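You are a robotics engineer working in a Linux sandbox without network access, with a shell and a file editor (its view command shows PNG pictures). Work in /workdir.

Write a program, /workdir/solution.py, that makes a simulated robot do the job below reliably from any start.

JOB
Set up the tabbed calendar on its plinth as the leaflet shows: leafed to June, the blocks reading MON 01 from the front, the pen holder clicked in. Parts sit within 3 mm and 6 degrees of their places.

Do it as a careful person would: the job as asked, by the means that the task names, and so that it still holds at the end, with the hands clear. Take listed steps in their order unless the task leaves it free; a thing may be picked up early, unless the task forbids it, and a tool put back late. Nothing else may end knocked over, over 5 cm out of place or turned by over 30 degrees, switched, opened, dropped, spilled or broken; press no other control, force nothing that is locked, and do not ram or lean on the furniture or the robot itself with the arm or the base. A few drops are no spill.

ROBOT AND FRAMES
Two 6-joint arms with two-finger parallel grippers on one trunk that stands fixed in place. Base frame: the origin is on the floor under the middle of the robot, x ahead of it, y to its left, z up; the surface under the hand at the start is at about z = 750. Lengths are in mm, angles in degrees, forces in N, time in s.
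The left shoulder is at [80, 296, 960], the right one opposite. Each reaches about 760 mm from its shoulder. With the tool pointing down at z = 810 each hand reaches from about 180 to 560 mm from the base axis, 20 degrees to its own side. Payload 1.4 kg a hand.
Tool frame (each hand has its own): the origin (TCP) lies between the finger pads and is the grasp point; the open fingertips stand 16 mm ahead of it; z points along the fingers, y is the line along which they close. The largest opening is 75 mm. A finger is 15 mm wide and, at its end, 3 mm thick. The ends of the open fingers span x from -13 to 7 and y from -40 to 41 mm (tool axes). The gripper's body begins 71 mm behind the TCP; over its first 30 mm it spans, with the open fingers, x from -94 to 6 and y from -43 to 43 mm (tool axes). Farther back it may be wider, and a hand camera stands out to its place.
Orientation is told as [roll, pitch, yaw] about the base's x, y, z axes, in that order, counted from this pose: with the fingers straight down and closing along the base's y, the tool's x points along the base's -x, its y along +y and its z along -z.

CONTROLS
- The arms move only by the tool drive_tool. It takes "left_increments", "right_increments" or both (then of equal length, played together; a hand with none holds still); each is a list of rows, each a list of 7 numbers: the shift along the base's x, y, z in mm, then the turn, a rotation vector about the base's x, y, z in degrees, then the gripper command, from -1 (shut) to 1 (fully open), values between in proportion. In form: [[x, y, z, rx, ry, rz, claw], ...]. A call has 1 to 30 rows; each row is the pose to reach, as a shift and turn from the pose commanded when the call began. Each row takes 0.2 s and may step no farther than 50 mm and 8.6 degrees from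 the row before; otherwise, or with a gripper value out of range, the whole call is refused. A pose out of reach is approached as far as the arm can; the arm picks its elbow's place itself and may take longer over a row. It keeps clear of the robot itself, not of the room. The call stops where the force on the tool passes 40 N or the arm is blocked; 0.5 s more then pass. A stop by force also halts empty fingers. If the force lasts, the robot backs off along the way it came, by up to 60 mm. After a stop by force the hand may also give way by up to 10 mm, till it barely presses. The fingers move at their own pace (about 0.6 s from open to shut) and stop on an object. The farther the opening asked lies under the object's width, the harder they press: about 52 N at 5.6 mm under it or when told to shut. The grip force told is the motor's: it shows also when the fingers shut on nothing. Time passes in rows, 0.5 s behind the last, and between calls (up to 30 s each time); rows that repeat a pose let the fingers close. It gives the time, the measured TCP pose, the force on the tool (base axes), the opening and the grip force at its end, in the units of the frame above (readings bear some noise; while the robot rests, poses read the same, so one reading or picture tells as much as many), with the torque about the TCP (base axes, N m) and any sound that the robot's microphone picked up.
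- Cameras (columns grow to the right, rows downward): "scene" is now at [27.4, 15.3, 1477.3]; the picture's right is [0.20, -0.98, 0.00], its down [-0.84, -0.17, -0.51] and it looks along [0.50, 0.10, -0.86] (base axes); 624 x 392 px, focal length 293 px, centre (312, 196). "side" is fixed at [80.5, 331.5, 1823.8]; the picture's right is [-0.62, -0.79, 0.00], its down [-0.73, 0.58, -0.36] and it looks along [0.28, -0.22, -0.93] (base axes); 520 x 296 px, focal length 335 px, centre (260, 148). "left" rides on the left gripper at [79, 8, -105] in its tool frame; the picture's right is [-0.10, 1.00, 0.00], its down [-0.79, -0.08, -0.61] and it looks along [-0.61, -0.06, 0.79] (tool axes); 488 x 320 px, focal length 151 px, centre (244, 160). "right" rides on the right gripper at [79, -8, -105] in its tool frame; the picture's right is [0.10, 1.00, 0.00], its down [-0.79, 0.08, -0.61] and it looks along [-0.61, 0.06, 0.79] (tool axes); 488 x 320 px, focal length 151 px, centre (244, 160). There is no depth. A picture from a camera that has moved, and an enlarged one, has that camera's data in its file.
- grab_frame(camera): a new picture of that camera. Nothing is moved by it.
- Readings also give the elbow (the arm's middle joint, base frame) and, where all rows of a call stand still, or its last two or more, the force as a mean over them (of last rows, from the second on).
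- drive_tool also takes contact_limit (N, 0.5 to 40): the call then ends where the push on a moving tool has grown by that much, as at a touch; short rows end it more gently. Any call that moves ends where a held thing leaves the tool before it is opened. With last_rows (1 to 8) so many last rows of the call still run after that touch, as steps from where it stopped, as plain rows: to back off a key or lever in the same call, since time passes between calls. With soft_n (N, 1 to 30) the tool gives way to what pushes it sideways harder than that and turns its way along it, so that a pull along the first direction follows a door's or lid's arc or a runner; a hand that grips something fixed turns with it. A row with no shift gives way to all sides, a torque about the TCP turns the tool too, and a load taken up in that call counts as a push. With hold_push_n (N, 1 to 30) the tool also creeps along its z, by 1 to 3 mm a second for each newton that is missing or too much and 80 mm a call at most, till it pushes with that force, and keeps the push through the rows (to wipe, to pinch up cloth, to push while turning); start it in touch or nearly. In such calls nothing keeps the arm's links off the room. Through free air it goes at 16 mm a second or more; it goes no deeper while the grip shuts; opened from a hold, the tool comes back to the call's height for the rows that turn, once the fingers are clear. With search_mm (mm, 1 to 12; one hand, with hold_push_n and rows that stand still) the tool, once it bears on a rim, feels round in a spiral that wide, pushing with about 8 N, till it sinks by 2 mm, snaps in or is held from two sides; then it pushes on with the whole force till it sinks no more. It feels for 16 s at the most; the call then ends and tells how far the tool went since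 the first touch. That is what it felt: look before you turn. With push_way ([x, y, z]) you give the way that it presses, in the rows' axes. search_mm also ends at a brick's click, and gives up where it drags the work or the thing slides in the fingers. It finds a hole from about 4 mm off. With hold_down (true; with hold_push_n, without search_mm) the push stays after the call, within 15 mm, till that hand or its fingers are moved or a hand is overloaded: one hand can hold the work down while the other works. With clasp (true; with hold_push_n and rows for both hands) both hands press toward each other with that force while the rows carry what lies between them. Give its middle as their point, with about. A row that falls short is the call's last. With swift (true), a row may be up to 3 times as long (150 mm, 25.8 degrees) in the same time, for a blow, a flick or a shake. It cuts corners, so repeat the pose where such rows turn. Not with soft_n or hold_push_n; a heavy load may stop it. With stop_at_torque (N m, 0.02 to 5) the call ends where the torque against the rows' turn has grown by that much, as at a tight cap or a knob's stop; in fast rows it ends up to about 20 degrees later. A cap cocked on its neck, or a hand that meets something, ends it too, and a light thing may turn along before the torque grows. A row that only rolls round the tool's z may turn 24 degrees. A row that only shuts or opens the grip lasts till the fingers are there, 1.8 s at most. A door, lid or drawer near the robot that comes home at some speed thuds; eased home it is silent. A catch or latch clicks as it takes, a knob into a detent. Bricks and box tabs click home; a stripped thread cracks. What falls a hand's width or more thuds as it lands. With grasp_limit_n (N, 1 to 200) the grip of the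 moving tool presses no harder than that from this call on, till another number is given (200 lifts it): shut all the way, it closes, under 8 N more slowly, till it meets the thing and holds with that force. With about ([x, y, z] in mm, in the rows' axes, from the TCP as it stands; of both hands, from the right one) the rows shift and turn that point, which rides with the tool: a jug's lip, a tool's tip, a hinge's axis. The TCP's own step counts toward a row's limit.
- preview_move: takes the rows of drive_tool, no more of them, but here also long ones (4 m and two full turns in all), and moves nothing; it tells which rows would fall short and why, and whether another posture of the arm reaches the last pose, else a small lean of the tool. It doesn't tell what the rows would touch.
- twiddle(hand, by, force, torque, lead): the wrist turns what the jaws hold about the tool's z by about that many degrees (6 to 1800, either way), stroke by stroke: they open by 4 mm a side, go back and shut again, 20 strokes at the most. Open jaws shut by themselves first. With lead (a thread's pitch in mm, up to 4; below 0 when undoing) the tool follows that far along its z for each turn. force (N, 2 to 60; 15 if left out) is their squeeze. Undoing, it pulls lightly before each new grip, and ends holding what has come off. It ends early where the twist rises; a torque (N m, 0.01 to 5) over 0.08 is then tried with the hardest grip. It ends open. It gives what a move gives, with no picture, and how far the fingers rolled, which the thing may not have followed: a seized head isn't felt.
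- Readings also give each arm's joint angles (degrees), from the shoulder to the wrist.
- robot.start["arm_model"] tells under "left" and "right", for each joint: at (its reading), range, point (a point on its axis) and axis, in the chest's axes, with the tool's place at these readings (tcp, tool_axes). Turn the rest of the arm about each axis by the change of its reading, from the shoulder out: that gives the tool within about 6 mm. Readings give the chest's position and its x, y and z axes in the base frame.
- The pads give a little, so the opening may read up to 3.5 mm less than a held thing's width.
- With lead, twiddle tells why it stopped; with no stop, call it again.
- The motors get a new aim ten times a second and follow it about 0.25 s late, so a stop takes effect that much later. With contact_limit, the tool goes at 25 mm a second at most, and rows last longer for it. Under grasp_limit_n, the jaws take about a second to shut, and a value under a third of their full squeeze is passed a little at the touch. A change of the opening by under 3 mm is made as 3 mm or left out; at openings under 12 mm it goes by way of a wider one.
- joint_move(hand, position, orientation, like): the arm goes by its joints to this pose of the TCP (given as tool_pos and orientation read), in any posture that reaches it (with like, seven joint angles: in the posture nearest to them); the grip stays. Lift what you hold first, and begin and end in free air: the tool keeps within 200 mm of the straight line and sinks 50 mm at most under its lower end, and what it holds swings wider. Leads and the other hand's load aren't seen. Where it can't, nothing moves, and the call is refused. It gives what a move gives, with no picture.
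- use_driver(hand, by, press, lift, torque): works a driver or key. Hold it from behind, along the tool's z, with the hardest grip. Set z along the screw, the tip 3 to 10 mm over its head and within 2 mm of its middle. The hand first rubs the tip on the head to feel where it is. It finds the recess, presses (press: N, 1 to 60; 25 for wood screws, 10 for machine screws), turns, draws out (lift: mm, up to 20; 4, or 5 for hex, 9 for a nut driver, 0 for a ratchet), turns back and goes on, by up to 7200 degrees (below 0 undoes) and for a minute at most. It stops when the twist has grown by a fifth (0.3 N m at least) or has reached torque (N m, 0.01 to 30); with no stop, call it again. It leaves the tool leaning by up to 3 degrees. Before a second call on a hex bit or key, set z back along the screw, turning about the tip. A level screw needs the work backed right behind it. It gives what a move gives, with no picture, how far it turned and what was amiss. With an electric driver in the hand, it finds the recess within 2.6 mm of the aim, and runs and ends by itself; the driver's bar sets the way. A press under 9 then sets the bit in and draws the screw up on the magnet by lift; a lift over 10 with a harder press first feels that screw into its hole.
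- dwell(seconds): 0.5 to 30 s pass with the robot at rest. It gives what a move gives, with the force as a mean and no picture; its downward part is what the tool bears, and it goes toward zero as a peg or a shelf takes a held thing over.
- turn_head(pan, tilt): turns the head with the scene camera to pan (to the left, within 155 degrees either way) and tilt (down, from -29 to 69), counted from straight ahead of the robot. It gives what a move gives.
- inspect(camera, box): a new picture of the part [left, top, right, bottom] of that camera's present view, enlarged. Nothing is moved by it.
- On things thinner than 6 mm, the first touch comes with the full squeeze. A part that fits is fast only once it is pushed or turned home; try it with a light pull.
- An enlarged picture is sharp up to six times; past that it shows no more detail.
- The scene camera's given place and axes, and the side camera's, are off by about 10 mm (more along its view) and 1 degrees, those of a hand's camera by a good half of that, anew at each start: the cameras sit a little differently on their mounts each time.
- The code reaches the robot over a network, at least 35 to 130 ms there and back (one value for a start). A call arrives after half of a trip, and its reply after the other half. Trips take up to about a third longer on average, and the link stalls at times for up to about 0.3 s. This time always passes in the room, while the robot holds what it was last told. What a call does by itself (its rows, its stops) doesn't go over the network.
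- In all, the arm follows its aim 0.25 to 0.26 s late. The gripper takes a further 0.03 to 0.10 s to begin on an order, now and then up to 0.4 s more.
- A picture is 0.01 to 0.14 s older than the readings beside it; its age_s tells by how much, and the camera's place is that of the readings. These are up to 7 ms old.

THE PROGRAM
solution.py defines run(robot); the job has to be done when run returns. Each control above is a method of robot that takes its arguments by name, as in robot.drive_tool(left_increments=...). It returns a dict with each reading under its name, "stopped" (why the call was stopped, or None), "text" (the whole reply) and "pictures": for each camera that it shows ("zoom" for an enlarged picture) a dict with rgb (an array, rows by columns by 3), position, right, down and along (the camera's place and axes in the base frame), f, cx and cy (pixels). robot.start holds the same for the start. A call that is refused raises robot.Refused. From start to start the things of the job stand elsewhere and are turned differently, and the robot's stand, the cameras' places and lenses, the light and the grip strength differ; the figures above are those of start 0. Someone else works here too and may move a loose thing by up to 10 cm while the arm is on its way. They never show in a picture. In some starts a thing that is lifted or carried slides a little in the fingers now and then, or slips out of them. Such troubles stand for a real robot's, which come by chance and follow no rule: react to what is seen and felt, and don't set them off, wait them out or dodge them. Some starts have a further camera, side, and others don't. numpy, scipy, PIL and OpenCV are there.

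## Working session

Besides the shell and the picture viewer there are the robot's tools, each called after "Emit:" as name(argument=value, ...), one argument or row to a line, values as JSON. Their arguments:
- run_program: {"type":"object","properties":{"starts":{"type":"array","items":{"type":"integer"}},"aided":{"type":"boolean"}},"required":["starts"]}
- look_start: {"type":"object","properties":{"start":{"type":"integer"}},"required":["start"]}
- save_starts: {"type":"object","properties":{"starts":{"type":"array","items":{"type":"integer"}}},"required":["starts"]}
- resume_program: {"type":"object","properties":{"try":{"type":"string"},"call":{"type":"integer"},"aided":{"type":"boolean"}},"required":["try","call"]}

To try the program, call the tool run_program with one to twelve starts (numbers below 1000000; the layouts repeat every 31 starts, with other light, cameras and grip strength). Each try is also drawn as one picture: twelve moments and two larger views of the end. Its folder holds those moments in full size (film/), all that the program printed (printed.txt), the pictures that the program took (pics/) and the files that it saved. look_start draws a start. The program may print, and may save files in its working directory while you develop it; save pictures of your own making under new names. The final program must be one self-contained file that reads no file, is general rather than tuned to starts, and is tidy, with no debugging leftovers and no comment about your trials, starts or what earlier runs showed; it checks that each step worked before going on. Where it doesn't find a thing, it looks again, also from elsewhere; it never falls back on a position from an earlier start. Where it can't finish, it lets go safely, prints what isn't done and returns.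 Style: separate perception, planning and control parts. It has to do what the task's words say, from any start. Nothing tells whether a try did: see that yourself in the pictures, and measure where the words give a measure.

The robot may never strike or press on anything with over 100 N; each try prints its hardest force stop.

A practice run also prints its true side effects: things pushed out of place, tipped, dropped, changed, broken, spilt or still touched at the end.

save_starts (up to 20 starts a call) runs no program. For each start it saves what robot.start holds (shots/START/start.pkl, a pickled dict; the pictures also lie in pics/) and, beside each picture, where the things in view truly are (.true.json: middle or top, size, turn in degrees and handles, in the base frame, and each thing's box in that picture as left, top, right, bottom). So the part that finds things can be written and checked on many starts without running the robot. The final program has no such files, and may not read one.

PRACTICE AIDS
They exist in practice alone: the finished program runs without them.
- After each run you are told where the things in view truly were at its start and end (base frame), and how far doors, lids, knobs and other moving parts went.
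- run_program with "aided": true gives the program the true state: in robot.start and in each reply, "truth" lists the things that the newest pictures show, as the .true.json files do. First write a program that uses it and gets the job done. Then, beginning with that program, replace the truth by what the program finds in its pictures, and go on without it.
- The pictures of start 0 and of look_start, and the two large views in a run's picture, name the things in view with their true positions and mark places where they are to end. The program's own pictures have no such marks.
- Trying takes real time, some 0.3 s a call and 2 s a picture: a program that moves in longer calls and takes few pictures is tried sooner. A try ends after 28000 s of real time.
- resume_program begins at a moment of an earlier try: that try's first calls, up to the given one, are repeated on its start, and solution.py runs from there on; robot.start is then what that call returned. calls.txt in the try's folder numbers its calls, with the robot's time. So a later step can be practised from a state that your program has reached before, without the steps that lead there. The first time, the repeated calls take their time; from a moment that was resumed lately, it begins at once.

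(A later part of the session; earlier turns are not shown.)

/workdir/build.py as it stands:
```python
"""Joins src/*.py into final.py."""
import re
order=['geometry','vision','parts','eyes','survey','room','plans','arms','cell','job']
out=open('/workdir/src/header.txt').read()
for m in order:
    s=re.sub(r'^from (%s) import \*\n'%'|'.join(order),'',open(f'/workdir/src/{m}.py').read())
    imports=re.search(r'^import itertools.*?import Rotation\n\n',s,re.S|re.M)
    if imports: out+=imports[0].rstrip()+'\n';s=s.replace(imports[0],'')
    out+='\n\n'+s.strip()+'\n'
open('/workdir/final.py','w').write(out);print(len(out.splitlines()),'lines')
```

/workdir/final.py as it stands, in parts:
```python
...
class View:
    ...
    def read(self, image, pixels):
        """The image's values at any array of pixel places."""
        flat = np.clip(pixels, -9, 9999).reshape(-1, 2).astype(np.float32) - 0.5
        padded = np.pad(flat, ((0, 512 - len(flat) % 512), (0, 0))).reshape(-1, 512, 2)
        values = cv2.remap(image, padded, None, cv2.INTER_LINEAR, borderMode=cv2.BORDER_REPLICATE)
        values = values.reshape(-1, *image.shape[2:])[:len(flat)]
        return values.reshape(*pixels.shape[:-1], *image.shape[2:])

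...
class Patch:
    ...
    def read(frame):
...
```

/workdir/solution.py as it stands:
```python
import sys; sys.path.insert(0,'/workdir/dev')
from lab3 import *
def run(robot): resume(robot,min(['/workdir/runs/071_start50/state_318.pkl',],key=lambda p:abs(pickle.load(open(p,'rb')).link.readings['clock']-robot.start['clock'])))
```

```bash
cd /workdir && ./sd 073; cat src/survey.py src/cell.py
```

```text
== 073_start50

END cube[1.7 0.4 -0.3] 0/0 cale[1.6 0.7 -0.8] 0/76 bloc[0.6 0.4 -0.3] 0/0 cube[0.7 1.4 -0.3] 0/0 pen[3.9 1.4 0. ] -29/3 hold[0.9 1.4 0. ] 91/1
from cell import *
# ======================================================================
# Perception: finding the things on the desk
# ======================================================================
HEAD_TURNS = ((4, 56), (22, 52), (-14, 52))
DESK_REGION = box_corners([-490, -215, 0], [520, 235, 0])
TOPS = {"rack": PAD_TOP + 34, "plinth": PLINTH_TOP - 1, "pad": PAD_TOP}
STANDING_HEIGHTS = {"plinth": PLINTH_TOP, "calendar": 795.0, "rack": PAD_TOP, **dict.fromkeys(BLOCK_SIZES, PAD_TOP + 15)}


def desk_white(view):
    """The colour of the bare desk, which is the lightest large thing in view."""
    points = Patch.GRID[::2, ::2] + PAD_TOP * Z
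    colours = view.colours(points)[view.shows(view.project(points))]
    low, high = np.percentile(colours.sum(1), (80, 96))
    return np.median(colours[(colours.sum(1) >= low) & (colours.sum(1) <= high)], 0)


def pad_white(view, pad):
    """The same colour, reckoned from that of the pad; None if too little of the pad shows."""
    points = transform(pad, [[x, y, 0] for x in range(-410, 420, 20) for y in range(-140, 150, 20)])
    logs = np.log(view.colours(points)[view.shows(view.project(points))] + 1)
    if len(logs) < 20:
        return None
    commonest = logs[(cdist(logs, logs) < 0.15).sum(1).argmax()]
    red, blue, brightness = PATCHES["pad"].tone
    return np.exp(commonest - [red, 0, blue] + (red + blue) / 3 - brightness)


class Survey:
    """Keeps the layout up to date from what the cameras show."""

    def __init__(self, head, layout):
        self.head, self.layout, self.turns = head, layout, itertools.cycle(HEAD_TURNS)
        self.earlier, self.front, self.tabs, self.month = {}, None, None, 0

    # ---- the desk as a whole ----

    def level_head(self, seen, height):
        """Corrects the head's pose from a thing that lies level at this height. Gives that thing's pose."""
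        level = turned_about(seen, turn(np.degrees(np.cross(seen[:3, 2], Z))), place_of(self.head.pose))
        level = slid_along_sight(level, self.head.pose, height - level[2, 3])
        self.head.pose = level @ inverse(seen) @ self.head.pose
        return level

    def find_pad(self):
        """Turns the head to the desk pad and levels the head's pose on it. Tells whether it was found."""
        for _ in HEAD_TURNS:
            view = self.head.turn(*next(self.turns))
            spots = (spot @ pose(rz(180 * (spot[0, 1] < 0))) for spot in PATCHES["pad"].spots(view, PAD_TOP, desk_white(view), 2))
            for spot, reach in itertools.product(spots, (50, 110)):
                for guess in sweep_poses(view, PAD_EDGES, spot, reach, range(-16, 17, 4))[:2]:
                    fit = locate(view, PAD_EDGES, guess, (15, 15, 15, 1.2, 1.2, 1.5), 0.75)
                    pad = self.head.sight(PAD_EDGES, fit.frame, (5, 5, 5, 1, 1, 1), 0.75) if fit.support > 0.8 else None
                    if pad is not None:
                        self.layout.note_pad(self.level_head(pad, PAD_TOP))
                        return True
        return False

    def blockers(self, name, camera, point=None, besides=None):
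        """The corners of the things that may hide one at this point, or anywhere on the desk, from a camera."""
        bases = {self.layout.bases.get(name), "riser" if name == "calendar" else None}
        others = {"calendar", "riser", "rack", *SEATS} - {name, besides} - bases
        eye = place_of(camera.pose)
        return [corners for corners in self.layout.corners(*others) if point is None or name in ("plinth", "rack")
                or length(corners.mean(0) - eye) < length(point - eye)]

    def view_of(self, camera, name, model, guess, doubt):
        return camera.look_for(model, guess, doubt, self.blockers(name, camera, place_of(guess)))

    def on_desk(self, points):
        local = transform(inverse(self.layout["pad"]), points)[..., :2]
        return ((local > DESK_REGION[0, :2] + 25) & (local < DESK_REGION[-1, :2] - 25)).all(-1)

    def desk_view(self, camera):
        return camera.look(transform(self.layout["pad"], DESK_REGION), 0)

    def resting_at(self, view, pixel, name, stance):
        """The pose of a loose part in this stance whose middle shows at this pixel."""
        height = transform(stance, EDGES[name].middle)[2]
        for base, top in TOPS.items():
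            foot = offset(*view.on_level(pixel, top + height) - height * Z)
            if base in ("pad", self.layout.base_under(foot)):
                return foot @ stance

    def spots(self, camera, name):
        """Poses near which a thing may be, going by its colour."""
        patch, view = PATCHES[name], self.desk_view(camera)
        for corners in self.blockers(name, camera) + self.layout.corners("leaflet"):
            view.hide(corners, 0)
        white = pad_white(view, self.layout["pad"])
        for spot in () if white is None else patch.spots(view, STANDING_HEIGHTS[name], white, 4, self.on_desk):
            pixel = view.project(transform(spot, -patch.middle))
            yield self.resting_at(view, pixel, name, STANCES[name][0]) if name in BLOCK_SIZES else spot

    def remember_desk(self, name):
        """Keeps a view of the desk from before a loose part is first taken."""
        if name not in self.earlier:
            self.earlier[name] = self.desk_view(self.head)
            for corners in self.layout.corners(name):
                self.earlier[name].hide(corners, 0)

    def changes(self, name):
        """Poses near which a loose part may be, going by what has changed since then."""
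        view = self.desk_view(self.head)
        frames = [self.resting_at(view, pixel, name, STANCES[name][0]) for pixel in changed_places(view, self.earlier[name])]
        return [frame for frame in frames if self.on_desk(transform(frame, EDGES[name].middle))][:4]

    def candidates(self, camera, name, guess, doubt, rough):
        """A view of where a loose part may be, and the poses to try: near a rough guess, the best ones of each stance."""
        size, count = PART_SIZES[name].max(), 20 if name in ROD_SIZES else 10
        view = self.view_of(camera, name, EDGES[name], guess, doubt + rough * size / 4)
        if not rough:
            return view, [guess]
        pixel, reach = view.project(transform(guess, EDGES[name].middle)), 11 + size / 6
        starts = [self.resting_at(view, pixel, name, stance) for stance in STANCES[name]]
        yaws = np.arange(0, 90 if np.ptp(PART_SIZES[name]) == 0 else 180, 7.5)
        return view, [sweep_poses(view, model, frame, reach / 3, (-3, 0, 3))[0] for start in starts for model in LOOSE_EDGES[name]
                      for frame in sweep_poses(view, model, start, reach, yaws, count)[:2]]

    # ---- one thing near a guess ----

    def sight_large(self, camera, name, guess, rough):
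        """The pose of the plinth, the lying calendar or the rack, or None. A rough guess is a spot of its colour."""
        doubt = camera.doubt_at(place_of(guess)) + [5, 5, 0, 0, 0, 3]
        guesses = [guess @ pose(rz(way)) @ offset(*-PATCHES[name].middle) for way in (0, 180)] if rough else [guess]
        for guess in sorted(guesses, key=lambda each: -each[:3, 0] @ self.layout["pad"][:3, 0]):
            view = self.view_of(camera, name, EDGES[name], guess, doubt + 6 * rough)
            guess = sweep_poses(view, EDGES[name], guess, 25, range(-12, 13, 3))[0] if rough else guess
            fit = locate(view, EDGES[name], guess, doubt, 0.55)
            if fit.support > 0.5 and fit.count > 16:
                return fit.frame if name == "calendar" else levelled(fit.frame, STANDING_HEIGHTS[name])
        return None

    def sight_block(self, camera, name, guess, rough=False):
        """A block's pose, or None. One that fits badly as it was thought to lie may lean on something."""
        doubt = camera.doubt_at(place_of(guess)) + [2, 2, 0.3, 3, 3, 4]
        floor = PLINTH_TOP + 1.5 if self.layout.base_under(guess) == "plinth" else 0
        view, guesses = self.candidates(camera, name, guess, doubt, rough)
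        best, most = None, 0.0
        for leaning in (False, True):
            for each in guesses if most < 0.9 else ():
                fit, reading = locate_block(view, name, each, doubt + leaning * np.array([0, 0, 1, 5, 5, 1]), floor)
                worth = fit.support + reading / 3 - 0.1 * leaning
                if worth > most and fit.count > 12 and fit.support > (0.55 if reading > CLEAR_READING else 0.7 + 0.1 * rough):
                    best, most = fit.frame, worth
        return best

    def sight_base(self, camera, base):
        """The pose of the rack or the plinth as this camera sees it, or None."""
        guess = self.layout[base]
        model = FINE_PLINTH_EDGES if base == "plinth" else EDGES[base]
        return camera.sight(model, guess, camera.doubt_at(place_of(guess)), 0.5, self.blockers(base, camera))

    def sight_socketed(self, camera, name, base, frame):
        """The pose of the holder or the pen in the rack or on the plinth, which has this pose; or None."""
        place, sunk, play = SOCKETS[name, base]
        guess = frame @ place
        return camera.sight(EDGES[name].above(guess, guess[2, 3] + sunk), guess, play, 0.5)

    def sight_rod(self, camera, name, guess, rough=False):
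        """The pose of the holder or the pen where it is in no hole, or None."""
        doubt = 2 * camera.doubt_at(place_of(guess)) + [2, 2, 0, 1, 1, 3]
        view, guesses = self.candidates(camera, name, guess, doubt, rough)
        fit = max((locate(view, *LOOSE_EDGES[name], each, doubt) for each in guesses), key=lambda each: each.count * each.support ** 2)
        return fit.frame if fit.count > 16 and fit.support > 0.45 + 0.15 * rough else None

    # ---- one thing, wherever it is ----

    def guesses(self, camera, name):
        """Poses at which to look for a thing, each with whether it is a rough one."""
        if name in self.layout.poses and (name not in ROD_SIZES or name in self.layout.bases and not self.layout.socket_of(name)):
            yield self.layout[name], False
        if name in self.earlier and camera is self.head:
            yield from ((guess, True) for guess in self.changes(name))
        if name in PATCHES:
            yield from ((guess, True) for guess in self.spots(camera, name))

    def find(self, name, camera):
        """Looks for a thing where it was, then all over the desk. Tells whether it was found."""
        if name in ROD_SIZES and self.find_socketed(name, camera):
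            return True
        sight = self.sight_block if name in BLOCK_SIZES else self.sight_rod if name in ROD_SIZES else self.sight_large
        for guess, rough in self.guesses(camera, name):
            frame = sight(camera, name, guess, rough)
            if frame is not None:
                near_by = camera is not self.head and name in BLOCK_SIZES and self.layout.base_under(frame) == "plinth"
                self.layout.note(name, self.seated_pose(camera, name, frame) if near_by else frame)
                return True
        return False

    def seated_pose(self, camera, name, frame):
        """A block's pose on the plinth, freed of the errors of the hand that saw it."""
        seen = self.sight_base(camera, "plinth")
        if seen is None:
            return frame
        seated = slid_along_sight(frame, camera.pose, SEATS[name][2, 3] - (inverse(seen) @ frame)[2, 3])
        return self.layout["plinth"] @ inverse(seen) @ seated

    def find_socketed(self, name, camera):
        for base in sorted(("rack", "plinth"), key=lambda each: each != self.layout.bases.get(name, "rack")):
            if camera is self.head:
                seen = self.layout[base] if self.find(base, camera) else None
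            else:
                seen = self.sight_base(camera, base) if base in self.layout.poses else None
            frame = None if seen is None else self.sight_socketed(camera, name, base, seen)
            if frame is not None:
                self.layout.note(name, self.layout[base] @ inverse(seen) @ frame)
                return True
        return False

    def sight_part(self, camera, name):
        """A small part's pose as a hand sees it from near by, or None."""
        base = self.layout.socket_of(name)
        if base is None:
            return (self.sight_block if name in BLOCK_SIZES else self.sight_rod)(camera, name, self.layout[name])
        seen = self.sight_base(camera, base)
        if seen is not None and (name, base) == ("holder", "plinth"):
            return seen @ self.layout.on_plinth(name)
        return None if seen is None else self.sight_socketed(camera, name, base, seen)

    def sight_plinth_past(self, camera, name, held, guess, doubt):
        """The plinth's pose as a hand sees it past the part that it holds in this pose, or None."""
        model, besides = (PLINTH_WITH_HOLDER, "holder") if name == "pen" else (FINE_PLINTH_EDGES, None)
        hidden = [transform(held, box_corners(*SHAPES[name][-1])), *self.blockers("plinth", camera, besides=besides)]
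        return camera.sight(model, guess, doubt, 0.5, hidden, fewest=9)

    # ---- the calendar ----

    def learn_print(self):
        """Takes down the print on the lying calendar, by which it is then known from any side."""
        view = self.head.look(transform(self.layout["calendar"], box_corners(*CALENDAR_BOX)), 12)
        frame = locate(view, EDGES["calendar"], self.layout["calendar"], (4, 4, 2, 1, 1, 2), 0.55).frame
        self.front = printed_calendar(view, frame, 0)
        self.tabs, self.month = self.front.prints[:12], 0

    def watch_calendar(self, camera, calendar):
        """The pose of the carried calendar in the plinth's frame as a hand sees the two, or None; and its spread."""
        plinth = self.layout["plinth"]
        view = camera.look(np.r_[transform(plinth, PLINTH_CORNERS), transform(calendar, TENT_CORNERS)], 14)
        front = locate(view, self.front, calendar, (8, 8, 8, 2, 2, 2), 0.6)
        spread = spread_of(view, front.frame)
        view.hide(transform(front.frame, TENT_CORNERS))
        base = locate(view, EDGES["plinth"], plinth, camera.doubt_at(place_of(plinth)))
        return (inverse(base.frame) @ front.frame if front.support > 0.5 and base.support > 0.55 else None), spread

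    def inspect_calendar(self):
        """Measures the standing calendar and its plinth, and reads the month off the first tab in front.

        Tells whether both were seen.
        """
        plinth, calendar = self.layout["plinth"], self.layout["calendar"]
        view = self.head.look(np.r_[transform(plinth, PLINTH_CORNERS), transform(calendar, TENT_CORNERS)], 10)
        model = calendar_edges(JUNE)
        model.prints = self.tabs[JUNE:]
        front = locate(view, model, calendar, (6, 6, 2, 2, 2, 3)).frame
        in_front = [month for month in range(12) if tab_shows(view, self.tabs, front, month)]
        if len(in_front) <= 3:
            return False
        if in_front[0] != self.month:
            self.month, self.front = in_front[0], printed_calendar(view, front, in_front[0])
        for corners in [transform(front, TENT_CORNERS), *self.layout.corners(*SEATS)]:
            view.hide(corners)
        base = locate(view, EDGES["plinth"], plinth, (5, 5, 0.3, 0.1, 0.1, 2))
        if base.support > 0.5:
            self.layout.note("plinth", levelled(base.frame, PLINTH_TOP))
            self.layout.note("calendar", front)
        return base.support > 0.5
from plans import *
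# ======================================================================
# Control: the robot at its desk
# ======================================================================


class Trouble(Exception):
    """A step did not work."""


def need(condition, what):
    if not condition:
        raise Trouble(what)


class Arm(Pilot):
    """A hand with its camera and its planner."""

    def __init__(self, link, name, room):
        hand = Hand(link, name)
        super().__init__(hand, HandCamera(hand), room)
        self.name, self.side = name, 1 if name == "left" else -1
        self.rest = pose(TOOL_DOWN, [250, self.side * 490, 1010])
        self.calibrated, self.width = False, 0.0

    def park(self):
        """Takes the hand out of the head's view; what it carries keeps its attitude."""
        if len(self.load):
            places = itertools.product((400, 340, 460), self.side * np.array([420, 340, 260]), (1020, 980))
            return self.go(self.best(pose(self.hand.pose, place) for place in places), pace=0.6)
        return self.parked or self.go(self.rest)

    @property
    def parked(self):
        return length(difference(self.rest, self.hand.pose)) < 25

    def sight(self, model, guess, least, slack=0.0, hidden=()):
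        """As Camera.sight, for a part that may have moved by slack (mm)."""
        doubt = self.hand.doubt_at(place_of(guess)) + slack * np.array([1, 1, 0.3, 0.1, 0.1, 0.4])
        return self.camera.sight(model, guess, doubt, least, hidden)

    def close_in(self, grip, before, within=1.0):
        """Comes to rest exactly on the pose before a grip, then goes straight on to the grip."""
        hand = self.hand
        need(hand.glide(before, pace=0.6), f"the {self.name} hand was held up")
        hand.settle(before, within=np.multiply(within, FINE), tries=4)
        need(hand.glide(grip, pace=0.3), f"the {self.name} hand was held up")
        hand.settle(grip, within=np.multiply(1.5 * within, FINE), tries=2)

    def holds(self, width, leeway=2.5):
        return abs(self.hand.opening - width) < leeway

    def carry(self, balls):
        self.load, self.width = balls, self.hand.opening

    @property
    def carries(self):
        """Whether what the hand took is still between its fingers."""
        return len(self.load) > 0 and self.holds(self.width)

    def back_off(self):
        """Frees a hand that carries nothing from whatever it touches."""
        hand = self.hand
        if not self.carries and not self.parked:
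            self.let_go(hand.opening + 14 if hand.claw == -1 and hand.opening > 1.5 else hand.opening)
        self.load = self.load if self.carries else self.load[:0]

    def put_down(self, spots):
        """Lets go of the load just over the spot where it can be brought lowest."""
        for height, spot in itertools.product(range(10, 260, 10), spots):
            goal = pose(self.hand.pose, spot + height * Z)
            if self.merit([goal], spare=1, gap=1) > 0 and self.go(goal, pace=0.5):
                return self.let_go(self.hand.opening + 25)

    def let_go(self, opening, back=50.0):
        self.hand.relax()
        self.hand.open_to(opening)
        self.load = self.load[:0]
        self.hand.glide(self.hand.pose @ offset(z=-back), pace=0.5)

    def telling_pose(self, target):
        """Of some free poses that show the target, the one that tells most about the joints' offsets."""
        options = []
        for _ in range(60):
            yaw, pitch, roll = self.chance.uniform([-15, 10, -85], [85, 55, 85]) * [-self.side, -1, 1]
            goal = self.camera.aimed(rz(yaw) @ ry(pitch) @ rz(roll) @ TOOL_DOWN, target, self.chance.uniform(260, 320))
            if self.merit([goal], spare=14, gap=55) >= 1:
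                spread = self.hand.spread_at(self.hand.joints_for(goal), place_of(goal))
                travel = np.abs(self.hand.joints_for(goal) - self.hand.joints).max()
                options.append((np.linalg.slogdet(spread)[1] - travel / 250, goal))
        return max(options, key=lambda option: option[0])[1] if options else None

    def calibrate(self, plinth, hidden=()):
        """Learns the camera's mount and the joints' offsets by looking at the plinth from several sides."""
        self.hand.forget_offsets()
        measured, looks = self.camera.measure_mount(), 0
        for _ in range(10):
            goal = self.telling_pose(place_of(plinth))
            if goal is not None and self.go(goal):
                measured = measured or self.camera.measure_mount()
                seen = self.sight(EDGES["plinth"], plinth, 0.65, hidden=hidden)
                if measured and seen is not None:
                    self.hand.learn_offsets(seen, plinth)
                    looks += 1
            if looks == 5:
                break
        need(looks >= 3, f"the {self.name} hand could not see the plinth")
```

```bash
cd /workdir && cat src/arms.py src/eyes.py
```

```text
from parts import *
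# ======================================================================
# Control: kinematics, and a hand that makes up for friction and offsets
# ======================================================================
ROW_MM, ROW_DEGREES = 44.0, 7.6
FULL_OPENING = 75.0
FINE = (0.7, 0.7, 1.0, 1.0, 1.0, 0.7)


class Chain:
    """The kinematics of one arm."""

    MOVING = [0, 1, 3, 4, 5, 6]
    STRAIGHT_ELBOW = 26.0

    def __init__(self, model, chest):
        self.rest = np.array(model["at"])[self.MOVING]
        self.low, self.high = np.array(model["range"])[self.MOVING].T
        self.points = transform(chest, np.array(model["point"])[self.MOVING])
        self.axes = unit(np.array(model["axis"])[self.MOVING] @ chest[:3, :3].T)
        self.tool = chest @ pose(nearest_rotation(np.array(model["tool_axes"]).T), model["tcp"])
        self.skews = np.cross(np.eye(3), self.axes[:, None])
        self.squares = self.skews @ self.skews

    def links(self, joints):
        """The tool's pose, and a point on each joint's axis with that axis."""
        angles = np.radians(joints - self.rest)[:, None, None]
        turns = np.eye(3) + np.sin(angles) * self.skews + (1 - np.cos(angles)) * self.squares
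        rotation, shift, points, axes = np.eye(3), np.zeros(3), np.zeros((6, 3)), np.zeros((6, 3))
        for k in range(6):
            points[k], axes[k] = rotation @ self.points[k] + shift, rotation @ self.axes[k]
            rotation = rotation @ turns[k]
            shift = points[k] - rotation @ self.points[k]
        return pose(rotation, shift) @ self.tool, points, axes

    def forward(self, joints):
        return self.links(joints)[0]

    def jacobian(self, joints, point):
        """How a point that rides on the tool shifts and turns for a degree of each joint."""
        _, points, axes = self.links(joints)
        return np.r_[np.radians(np.cross(axes, point - points)).T, axes.T]

    def solve(self, goal, seed):
        """The joint angles nearest to this pose, and by how many mm they miss it."""
        joints = np.array(seed, float)
        for _ in range(30):
            tool, points, axes = self.links(joints)
            miss = difference(goal, tool) * [1, 1, 1, 3, 3, 3]
            if length(miss) < 0.02:
                break
            slope = np.r_[np.radians(np.cross(axes, tool[:3, 3] - points)).T, 3 * axes.T]
            step = np.linalg.solve(slope.T @ slope + 0.02 * np.eye(6), slope.T @ miss)
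            moved = np.clip(joints + step * min(1, 25 / np.abs(step).max()), self.low, self.high)
            if length(moved - joints) < 0.002:
                break
            joints = moved
        return joints, length(miss)

    def room(self, joints):
        """Degrees to the nearest end of a joint's range, or to an elbow too straight to be steered well."""
        return float(min(*(joints - self.low), *(self.high - joints), joints[2] - self.STRAIGHT_ELBOW))

    def within_range(self, joints, spare):
        low = np.where(np.arange(6) == 2, self.STRAIGHT_ELBOW, self.low)
        return np.clip(joints, low + spare, self.high - spare)

    def telling_part(self, joints, change):
        """A change of the joints without the part that hardly moves the tool."""
        slope = self.jacobian(joints, place_of(self.forward(joints))) * np.repeat([1, 4], 3)[:, None]
        return np.linalg.solve(slope.T @ slope + 2 * np.eye(6), slope.T @ slope @ change)


class Link:
    """The robot, its newest readings, and all that it has heard."""

    def __init__(self, robot):
        self.robot = robot
        self.readings, self.sounds = dict(robot.start), ""

    def call(self, control, **arguments):
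        reply = getattr(self.robot, control)(**arguments)
        self.readings.update(reply)
        self.sounds += str(reply.get("heard", ""))
        return reply

    def picture(self, camera, box=None):
        if box is None:
            return self.call("grab_frame", camera=camera)["pictures"][camera]
        return self.call("inspect", camera=camera, box=[int(edge) for edge in box])["pictures"]["zoom"]


class Hand:
    """One arm. Poses are true ones: the motors' readings corrected by the offsets learnt so far."""

    DEAD_BAND = np.array([0.33, 0.75, 0.6, 0.45, 0.45, 0.55])
    RIPPLE = np.array([0.07, 0.15, 0.15, 0.14, 0.14, 0.15])
    STIFFNESS = np.array([80.0, 80, 80, 10, 10, 10])
    POSE_NOISE = np.array([1.5, 1.5, 1.5, 0.3, 0.3, 0.3])
    OFFSET_DOUBT = np.array([1.2, 0.7, 0.8, 3.5, 2.5, 3.5, 18, 14, 8])

    def __init__(self, link, name):
        self.link, self.name = link, name
        readings = link.readings
        chest = pose(nearest_rotation(np.array(readings["chest axes"]).T), readings["chest position"])
        self.chain = Chain(readings["arm_model"][name], chest)
        self.aim = self.motor_pose()
        self.claw = float(np.clip(2 * self.opening / FULL_OPENING - 1, -1, 1))
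        self.leads = np.array([-self.DEAD_BAND, self.DEAD_BAND])
        self.forget_offsets()
        self.halted = None

    def forget_offsets(self):
        self.offsets, self.offset_spread = np.zeros(9), np.diag(self.OFFSET_DOUBT ** 2)

    def reading(self, key):
        return np.array(self.link.readings[f"{self.name}_{key}"], float)

    @property
    def opening(self):
        return float(self.reading("gripper_width"))

    def motor_pose(self):
        rotation = Rotation.from_euler("xyz", self.reading("orientation"), degrees=True).as_matrix()
        return pose(rotation @ TOOL_DOWN, self.reading("tool_pos"))

    @property
    def joints(self):
        return self.chain.solve(self.motor_pose(), self.reading("joint angles")[Chain.MOVING])[0]

    def pose_at(self, joints):
        return shifted(self.chain.forward(joints + self.offsets[:6]), self.offsets[6:])

    @property
    def pose(self):
        return self.pose_at(self.joints)

    def joints_for(self, goal, seed=None):
        """The motor angles for a true pose, or None if it is out of reach."""
        goal = shifted(goal, -self.offsets[6:])
        for start in (seed, self.chain.rest):
            if start is not None:
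                joints, miss = self.chain.solve(goal, start)
                if miss < 0.5:
                    return joints - self.offsets[:6]
        return None

    def room_at(self, goal):
        joints = self.joints_for(goal)
        return -90.0 if joints is None else self.chain.room(joints)

    def offset_slope(self, joints, point):
        return np.c_[self.chain.jacobian(joints, point - self.offsets[6:]), np.eye(6, 3)]

    def spread_at(self, joints, point):
        """The covariance of the pose of a point that rides on the tool."""
        slope = self.offset_slope(joints, point)
        return slope @ self.offset_spread @ slope.T + np.diag(np.square(self.POSE_NOISE))

    def doubt_at(self, point):
        """How far off a thing at this point may seem to the hand: three shifts and three turns."""
        return np.sqrt(np.diag(self.spread_at(self.joints, point))) + np.repeat([2.5, 0.7], 3)

    def learn_offsets(self, seen, known):
        """Corrects the offsets from the pose at which a part with a known pose was seen."""
        joints, tool = self.joints, self.pose
        slope = self.offset_slope(joints, place_of(tool))
        gain = self.offset_spread @ slope.T @ np.linalg.inv(self.spread_at(joints, place_of(tool)))
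        self.offsets += gain @ difference(known @ inverse(seen) @ tool, tool)
        self.offset_spread -= gain @ slope @ self.offset_spread

    def send(self, aims, **options):
        """Drives the motors through these poses. Tells whether the last one was commanded."""
        rows, self.halted = [], None
        for aim in aims:
            before = rows[-1] if rows else self.aim
            step = difference(aim, before)
            count = int(max(length(step[:3]) / 49, length(step[3:]) / 8.4)) + 1
            rows += [nudged(before, step * (k + 1) / count) for k in range(count)]
        for first in range(0, len(rows), 18):
            part = rows[first:first + 18]
            increments = [[*map(float, difference(row, self.aim)), self.claw] for row in part]
            reply = self.link.call("drive_tool", **{f"{self.name}_increments": increments}, **options)
            self.halted = reply["stopped"] or next((key for key in reply if "out of reach" in key), None)
            self.aim = self.motor_pose() if self.halted else part[-1]
            if self.halted and not reply["stopped"]:
                self.stay()
            if self.halted:
                return False
        return True

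    def stay(self):
        """Makes the measured pose the commanded one, which is not known once a row has fallen short."""
        with contextlib.suppress(self.link.robot.Refused):
            self.link.call("joint_move", hand=self.name, position=self.reading("tool_pos").tolist(),
                           orientation=self.reading("orientation").tolist(), like=self.reading("joint angles").tolist())

    def follow(self, path, learn=True, **options):
        """Takes the joints along a path, each commanded ahead by the lead that its friction needs."""
        at, aims = self.joints, []
        for joints in path:
            way = np.clip((joints - at) / 0.08, -1, 1)
            lead = self.leads.mean(0) + way * (self.leads[1] - self.leads[0]) / 2
            aims.append(self.chain.forward(np.clip(joints + lead, self.chain.low + 0.3, self.chain.high - 0.3)))
            at = joints
        done = self.send(aims, **options)
        if done and learn:
            miss = np.clip(self.chain.telling_part(at, at - self.joints) * np.abs(way), -4, 4)
            own = np.clip(miss, -0.3, 0.3)
            self.leads += miss - own + 0.2 * own
            self.leads[(way > 0).astype(int), np.arange(6)] += 0.35 * own
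            half = np.clip((self.leads[1] - self.leads[0]) / 2, 0.5 * self.DEAD_BAND, 1.8 * self.DEAD_BAND)
            self.leads = self.leads.mean(0) + [-half, half]
        return done

    def path_through(self, poses, pace=1.0):
        """Joint angles along straight lines through these poses, or None if one is out of reach."""
        path, before = [self.joints], self.pose
        for goal in poses:
            step = difference(goal, before)
            count = int(max(length(step[:3]) / ROW_MM, length(step[3:]) / ROW_DEGREES) / pace) + 1
            for k in range(count):
                path.append(self.joints_for(nudged(before, step * (k + 1) / count), path[-1]))
                if path[-1] is None:
                    return None
            before = goal
        return path[1:]

    def path_over(self, stops, pace=1.0):
        """Joint angles along straight lines in joint space, eased at the ends of each."""
        path = [self.joints]
        for end in stops:
            start = path[-1]
            knots = [self.chain.forward(joints) for joints in np.linspace(start, end, 9)]
            steps = np.array([difference(b, a) for a, b in zip(knots, knots[1:])])
            rows = 8 * max(np.linalg.norm(steps[:, :3], axis=1).max() / ROW_MM,
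                           np.linalg.norm(steps[:, 3:], axis=1).max() / ROW_DEGREES) / pace
            speeds = np.r_[0.5, np.ones(int(rows)), 0.5]
            path += [start + (end - start) * share for share in np.cumsum(speeds) / speeds.sum()]
        return path[1:]

    def glide(self, *poses, pace=1.0, **options):
        path = self.path_through(poses, pace)
        return path is not None and self.follow(path, **options)

    def swing(self, goal, pace=1.0, **options):
        end = self.joints_for(goal, self.joints)
        return end is not None and self.follow(self.path_over([end], pace), **options)

    def settle(self, goal, point=None, within=FINE, tries=7):
        """Brings a point of the tool frame to its place, moving only the joints that help.

        within gives the error to put up with: three shifts and three turns, in the base axes.
        """
        carried = offset(*(FINGERTIP if point is None else point))
        weights = 1 / np.array(within, float)
        for attempt in range(tries + 1):
            joints = self.joints
            at = self.pose_at(joints) @ carried
            miss = difference(goal @ carried, at) * weights
            if np.abs(miss).max() < 1 or attempt == tries:
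                break
            if np.abs(miss).max() > 8:
                moved = self.glide(goal, pace=0.4)
            else:
                slope = self.chain.jacobian(joints, place_of(at) - self.offsets[6:]) * weights[:, None]
                moved = self.follow([joints + self.steadiest_step(slope, miss)])
            if not moved:
                return False
        return bool(np.abs(miss).max() < 2)

    def steadiest_step(self, slope, miss):
        """The joint step that leaves the least error, given that each joint moved adds its ripple."""
        ripple = (slope ** 2).sum(0) * self.RIPPLE ** 2
        options = []
        for used in list(itertools.product((0.0, 1.0), repeat=6))[1:]:
            part = slope * used
            step = np.linalg.solve(part.T @ part + 0.01 * np.eye(6), part.T @ miss)
            options.append((length(miss - part @ step) ** 2 + ripple @ used, step))
        return min(options, key=lambda option: option[0])[1]

    def lean(self, shift, rows=1):
        """Commands the hand that much farther, so that it presses on what it touches."""
        return self.send([shifted(self.aim, np.multiply(shift, (k + 1) / rows)) for k in range(rows)])

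    def creep(self, goal, way, reach):
        """Takes the fingertips along way, through this pose and without overshooting, as far as reach. Gives how far they came."""
        def short(frame):
            return reach - way @ transform(frame, FINGERTIP)

        self.glide(shifted(goal, (short(goal) - 2.5) * way), pace=0.1, learn=False)
        for _ in range(8):
            if short(self.pose) < 0.3 or not self.lean(min(0.7 * short(self.pose), 1.5) * way):
                break
        return reach - short(self.pose)

    def press(self, goal, force, rows=1):
        """Takes each joint past a pose by as much as it gives under this force (N) on the TCP."""
        joints = self.joints_for(goal, self.joints)
        if joints is None:
            return False
        slope = self.chain.jacobian(joints, place_of(self.chain.forward(joints)))[:3]
        give = np.degrees(np.degrees(slope.T @ force) / 1000 / self.STIFFNESS)
        return self.follow(np.linspace(self.joints, joints + give, rows + 1)[1:], learn=False)

    def relax(self):
        """Commands the hand to where it is, so that it does not spring away when it lets go."""
        self.leads = np.array([-self.DEAD_BAND, self.DEAD_BAND])
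        return self.send([self.motor_pose()])

    def open_to(self, opening, **options):
        self.claw = float(np.clip(2 * opening / FULL_OPENING - 1, -1, 1))
        return self.send([self.aim], **options)
from arms import *
# ======================================================================
# Perception: the cameras
# ======================================================================


def given_camera(picture):
    axes = np.column_stack([picture["right"], picture["down"], picture["along"]])
    return pose(nearest_rotation(axes), picture["position"])


class Camera:
    """A camera whose pose is kept more exactly than its pictures tell."""

    def __init__(self, link, name):
        self.link, self.name = link, name
        self.lens = link.robot.start["pictures"][name]
        self.pose = given_camera(self.lens)

    def turn(self, pan, tilt):
        """Turns the head. Gives the new view."""
        self.link.call("turn_head", pan=pan, tilt=tilt)
        self.lens = self.link.picture(self.name)
        self.pose = given_camera(self.lens)
        return View(self.lens, self.pose)

    def scale_at(self, point):
        return View(self.lens, self.pose).scale_at(point)

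    def doubt_at(self, point):
        """How far off a thing at this point may seem: three shifts and three turns."""
        return np.array([1, 1, 0.3, 0.1, 0.1, 0.4])

    def look(self, points=None, margin=6):
        """A new view; with points, one enlarged on them."""
        camera, box = self.pose, None
        if points is not None:
            whole = View(self.lens, camera)
            pixels = whole.project(points)
            low, high = (np.clip(corner, 0, whole.size) for corner in (pixels.min(0) - margin, pixels.max(0) + margin))
            half = np.maximum(high - low, whole.size / 6) / 2
            middle = np.clip((low + high) / 2, half, whole.size - half)
            box = np.r_[middle - half, middle + half] if (2 * half < 0.9 * whole.size).all() else None
        return View(self.link.picture(self.name, box), camera)

    def look_for(self, model, guess, doubt, hidden=()):
        """A view of where a part may be. hidden lists the bodies that block the view, by their corners."""
        corners = transform(guess, model.ends[:, 0])
        view = self.look(corners, 4 + 2 * max(doubt[:3]) * self.scale_at(corners.mean(0)))
        for points in hidden:
            view.hide(points)
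        return view

    def sight(self, model, guess, doubt, least, hidden=(), fewest=16):
        """The pose of a part near the guessed one, or None if too small a share or too few of its pieces show."""
        fit = locate(self.look_for(model, guess, doubt, hidden), model, guess, doubt, least + 0.1)
        return fit.frame if fit.support >= least and fit.count >= fewest else None


class HandCamera(Camera):
    """The camera on a hand. Its place on the hand is measured on the outline of the fingers."""

    def __init__(self, hand):
        self.link, self.name, self.hand = hand.link, hand.name, hand
        self.lens = self.link.robot.start["pictures"][self.name]
        self.mount = inverse(hand.motor_pose()) @ given_camera(self.lens)

    @property
    def pose(self):
        return self.hand.pose @ self.mount

    def doubt_at(self, point):
        return self.hand.doubt_at(point)

    def aimed(self, rotation, target, distance, above=24.0):
        """The pose of a hand turned like this that shows a target so many degrees above its fingers."""
        sight = rotation @ self.mount[:3, :3] @ rx(above) @ Z
        return pose(rotation, target - distance * sight - rotation @ place_of(self.mount))

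    def measure_mount(self):
        """Tells whether the fingers stood out well enough."""
        eye = offset(*place_of(self.mount))
        model = Edges().add(finger_edges(self.hand.opening), inverse(eye))
        view = Camera.look(self, transform(self.hand.pose @ eye, model.ends[:, 0]), margin=18)
        view.camera = self.mount
        fit = locate(view, model, eye, (5, 4, 5, 0.4, 0.4, 0.4), enough=0.85)
        if fit.support > 0.75:
            self.mount = eye @ inverse(fit.frame) @ self.mount
        return fit.support > 0.75

    def measure_grip(self, model, grip):
        """The hand's pose in the frame of the part that it holds, or None if that does not show there."""
        held, slipped = (0.4, 0.5, 2, 0.3, 0.7, 0.3), (4, 0.6, 5, 0.6, 6, 0.6)
        view = self.look_for(model, self.hand.pose @ inverse(grip), slipped)
        view.camera = self.mount
        for doubt, least in ((held, 0.62), (slipped, 0.45)):
            fit = locate(view, model, inverse(grip), doubt)
            if fit.support > least:
                return inverse(fit.frame)
        return None

    def look(self, points=None, margin=6):
        view = super().look(points, margin)
        tool = self.hand.pose
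        for side in (1, -1):
            view.hide(transform(tool, finger_points(FINGER_HULL, side, self.hand.opening)), 2)
        view.hide(transform(tool, box_corners([-60, -50, -90], [14, 50, -56])), 2)
        return view
```

```bash
cd /workdir && python3 build.py && cp final.py solution.py && cp -r src backup/src_0930 && python3 -c "import ast;ast.parse(open('solution.py').read());import importlib.util as u;s=u.spec_from_file_location('s','solution.py');m=u.module_from_spec(s);s.loader.exec_module(m);print('ok')" && rm -rf runs/0[0-6]*/pics && du -sh /workdir
```

```text
2783 lines
ok
14G	/workdir
```

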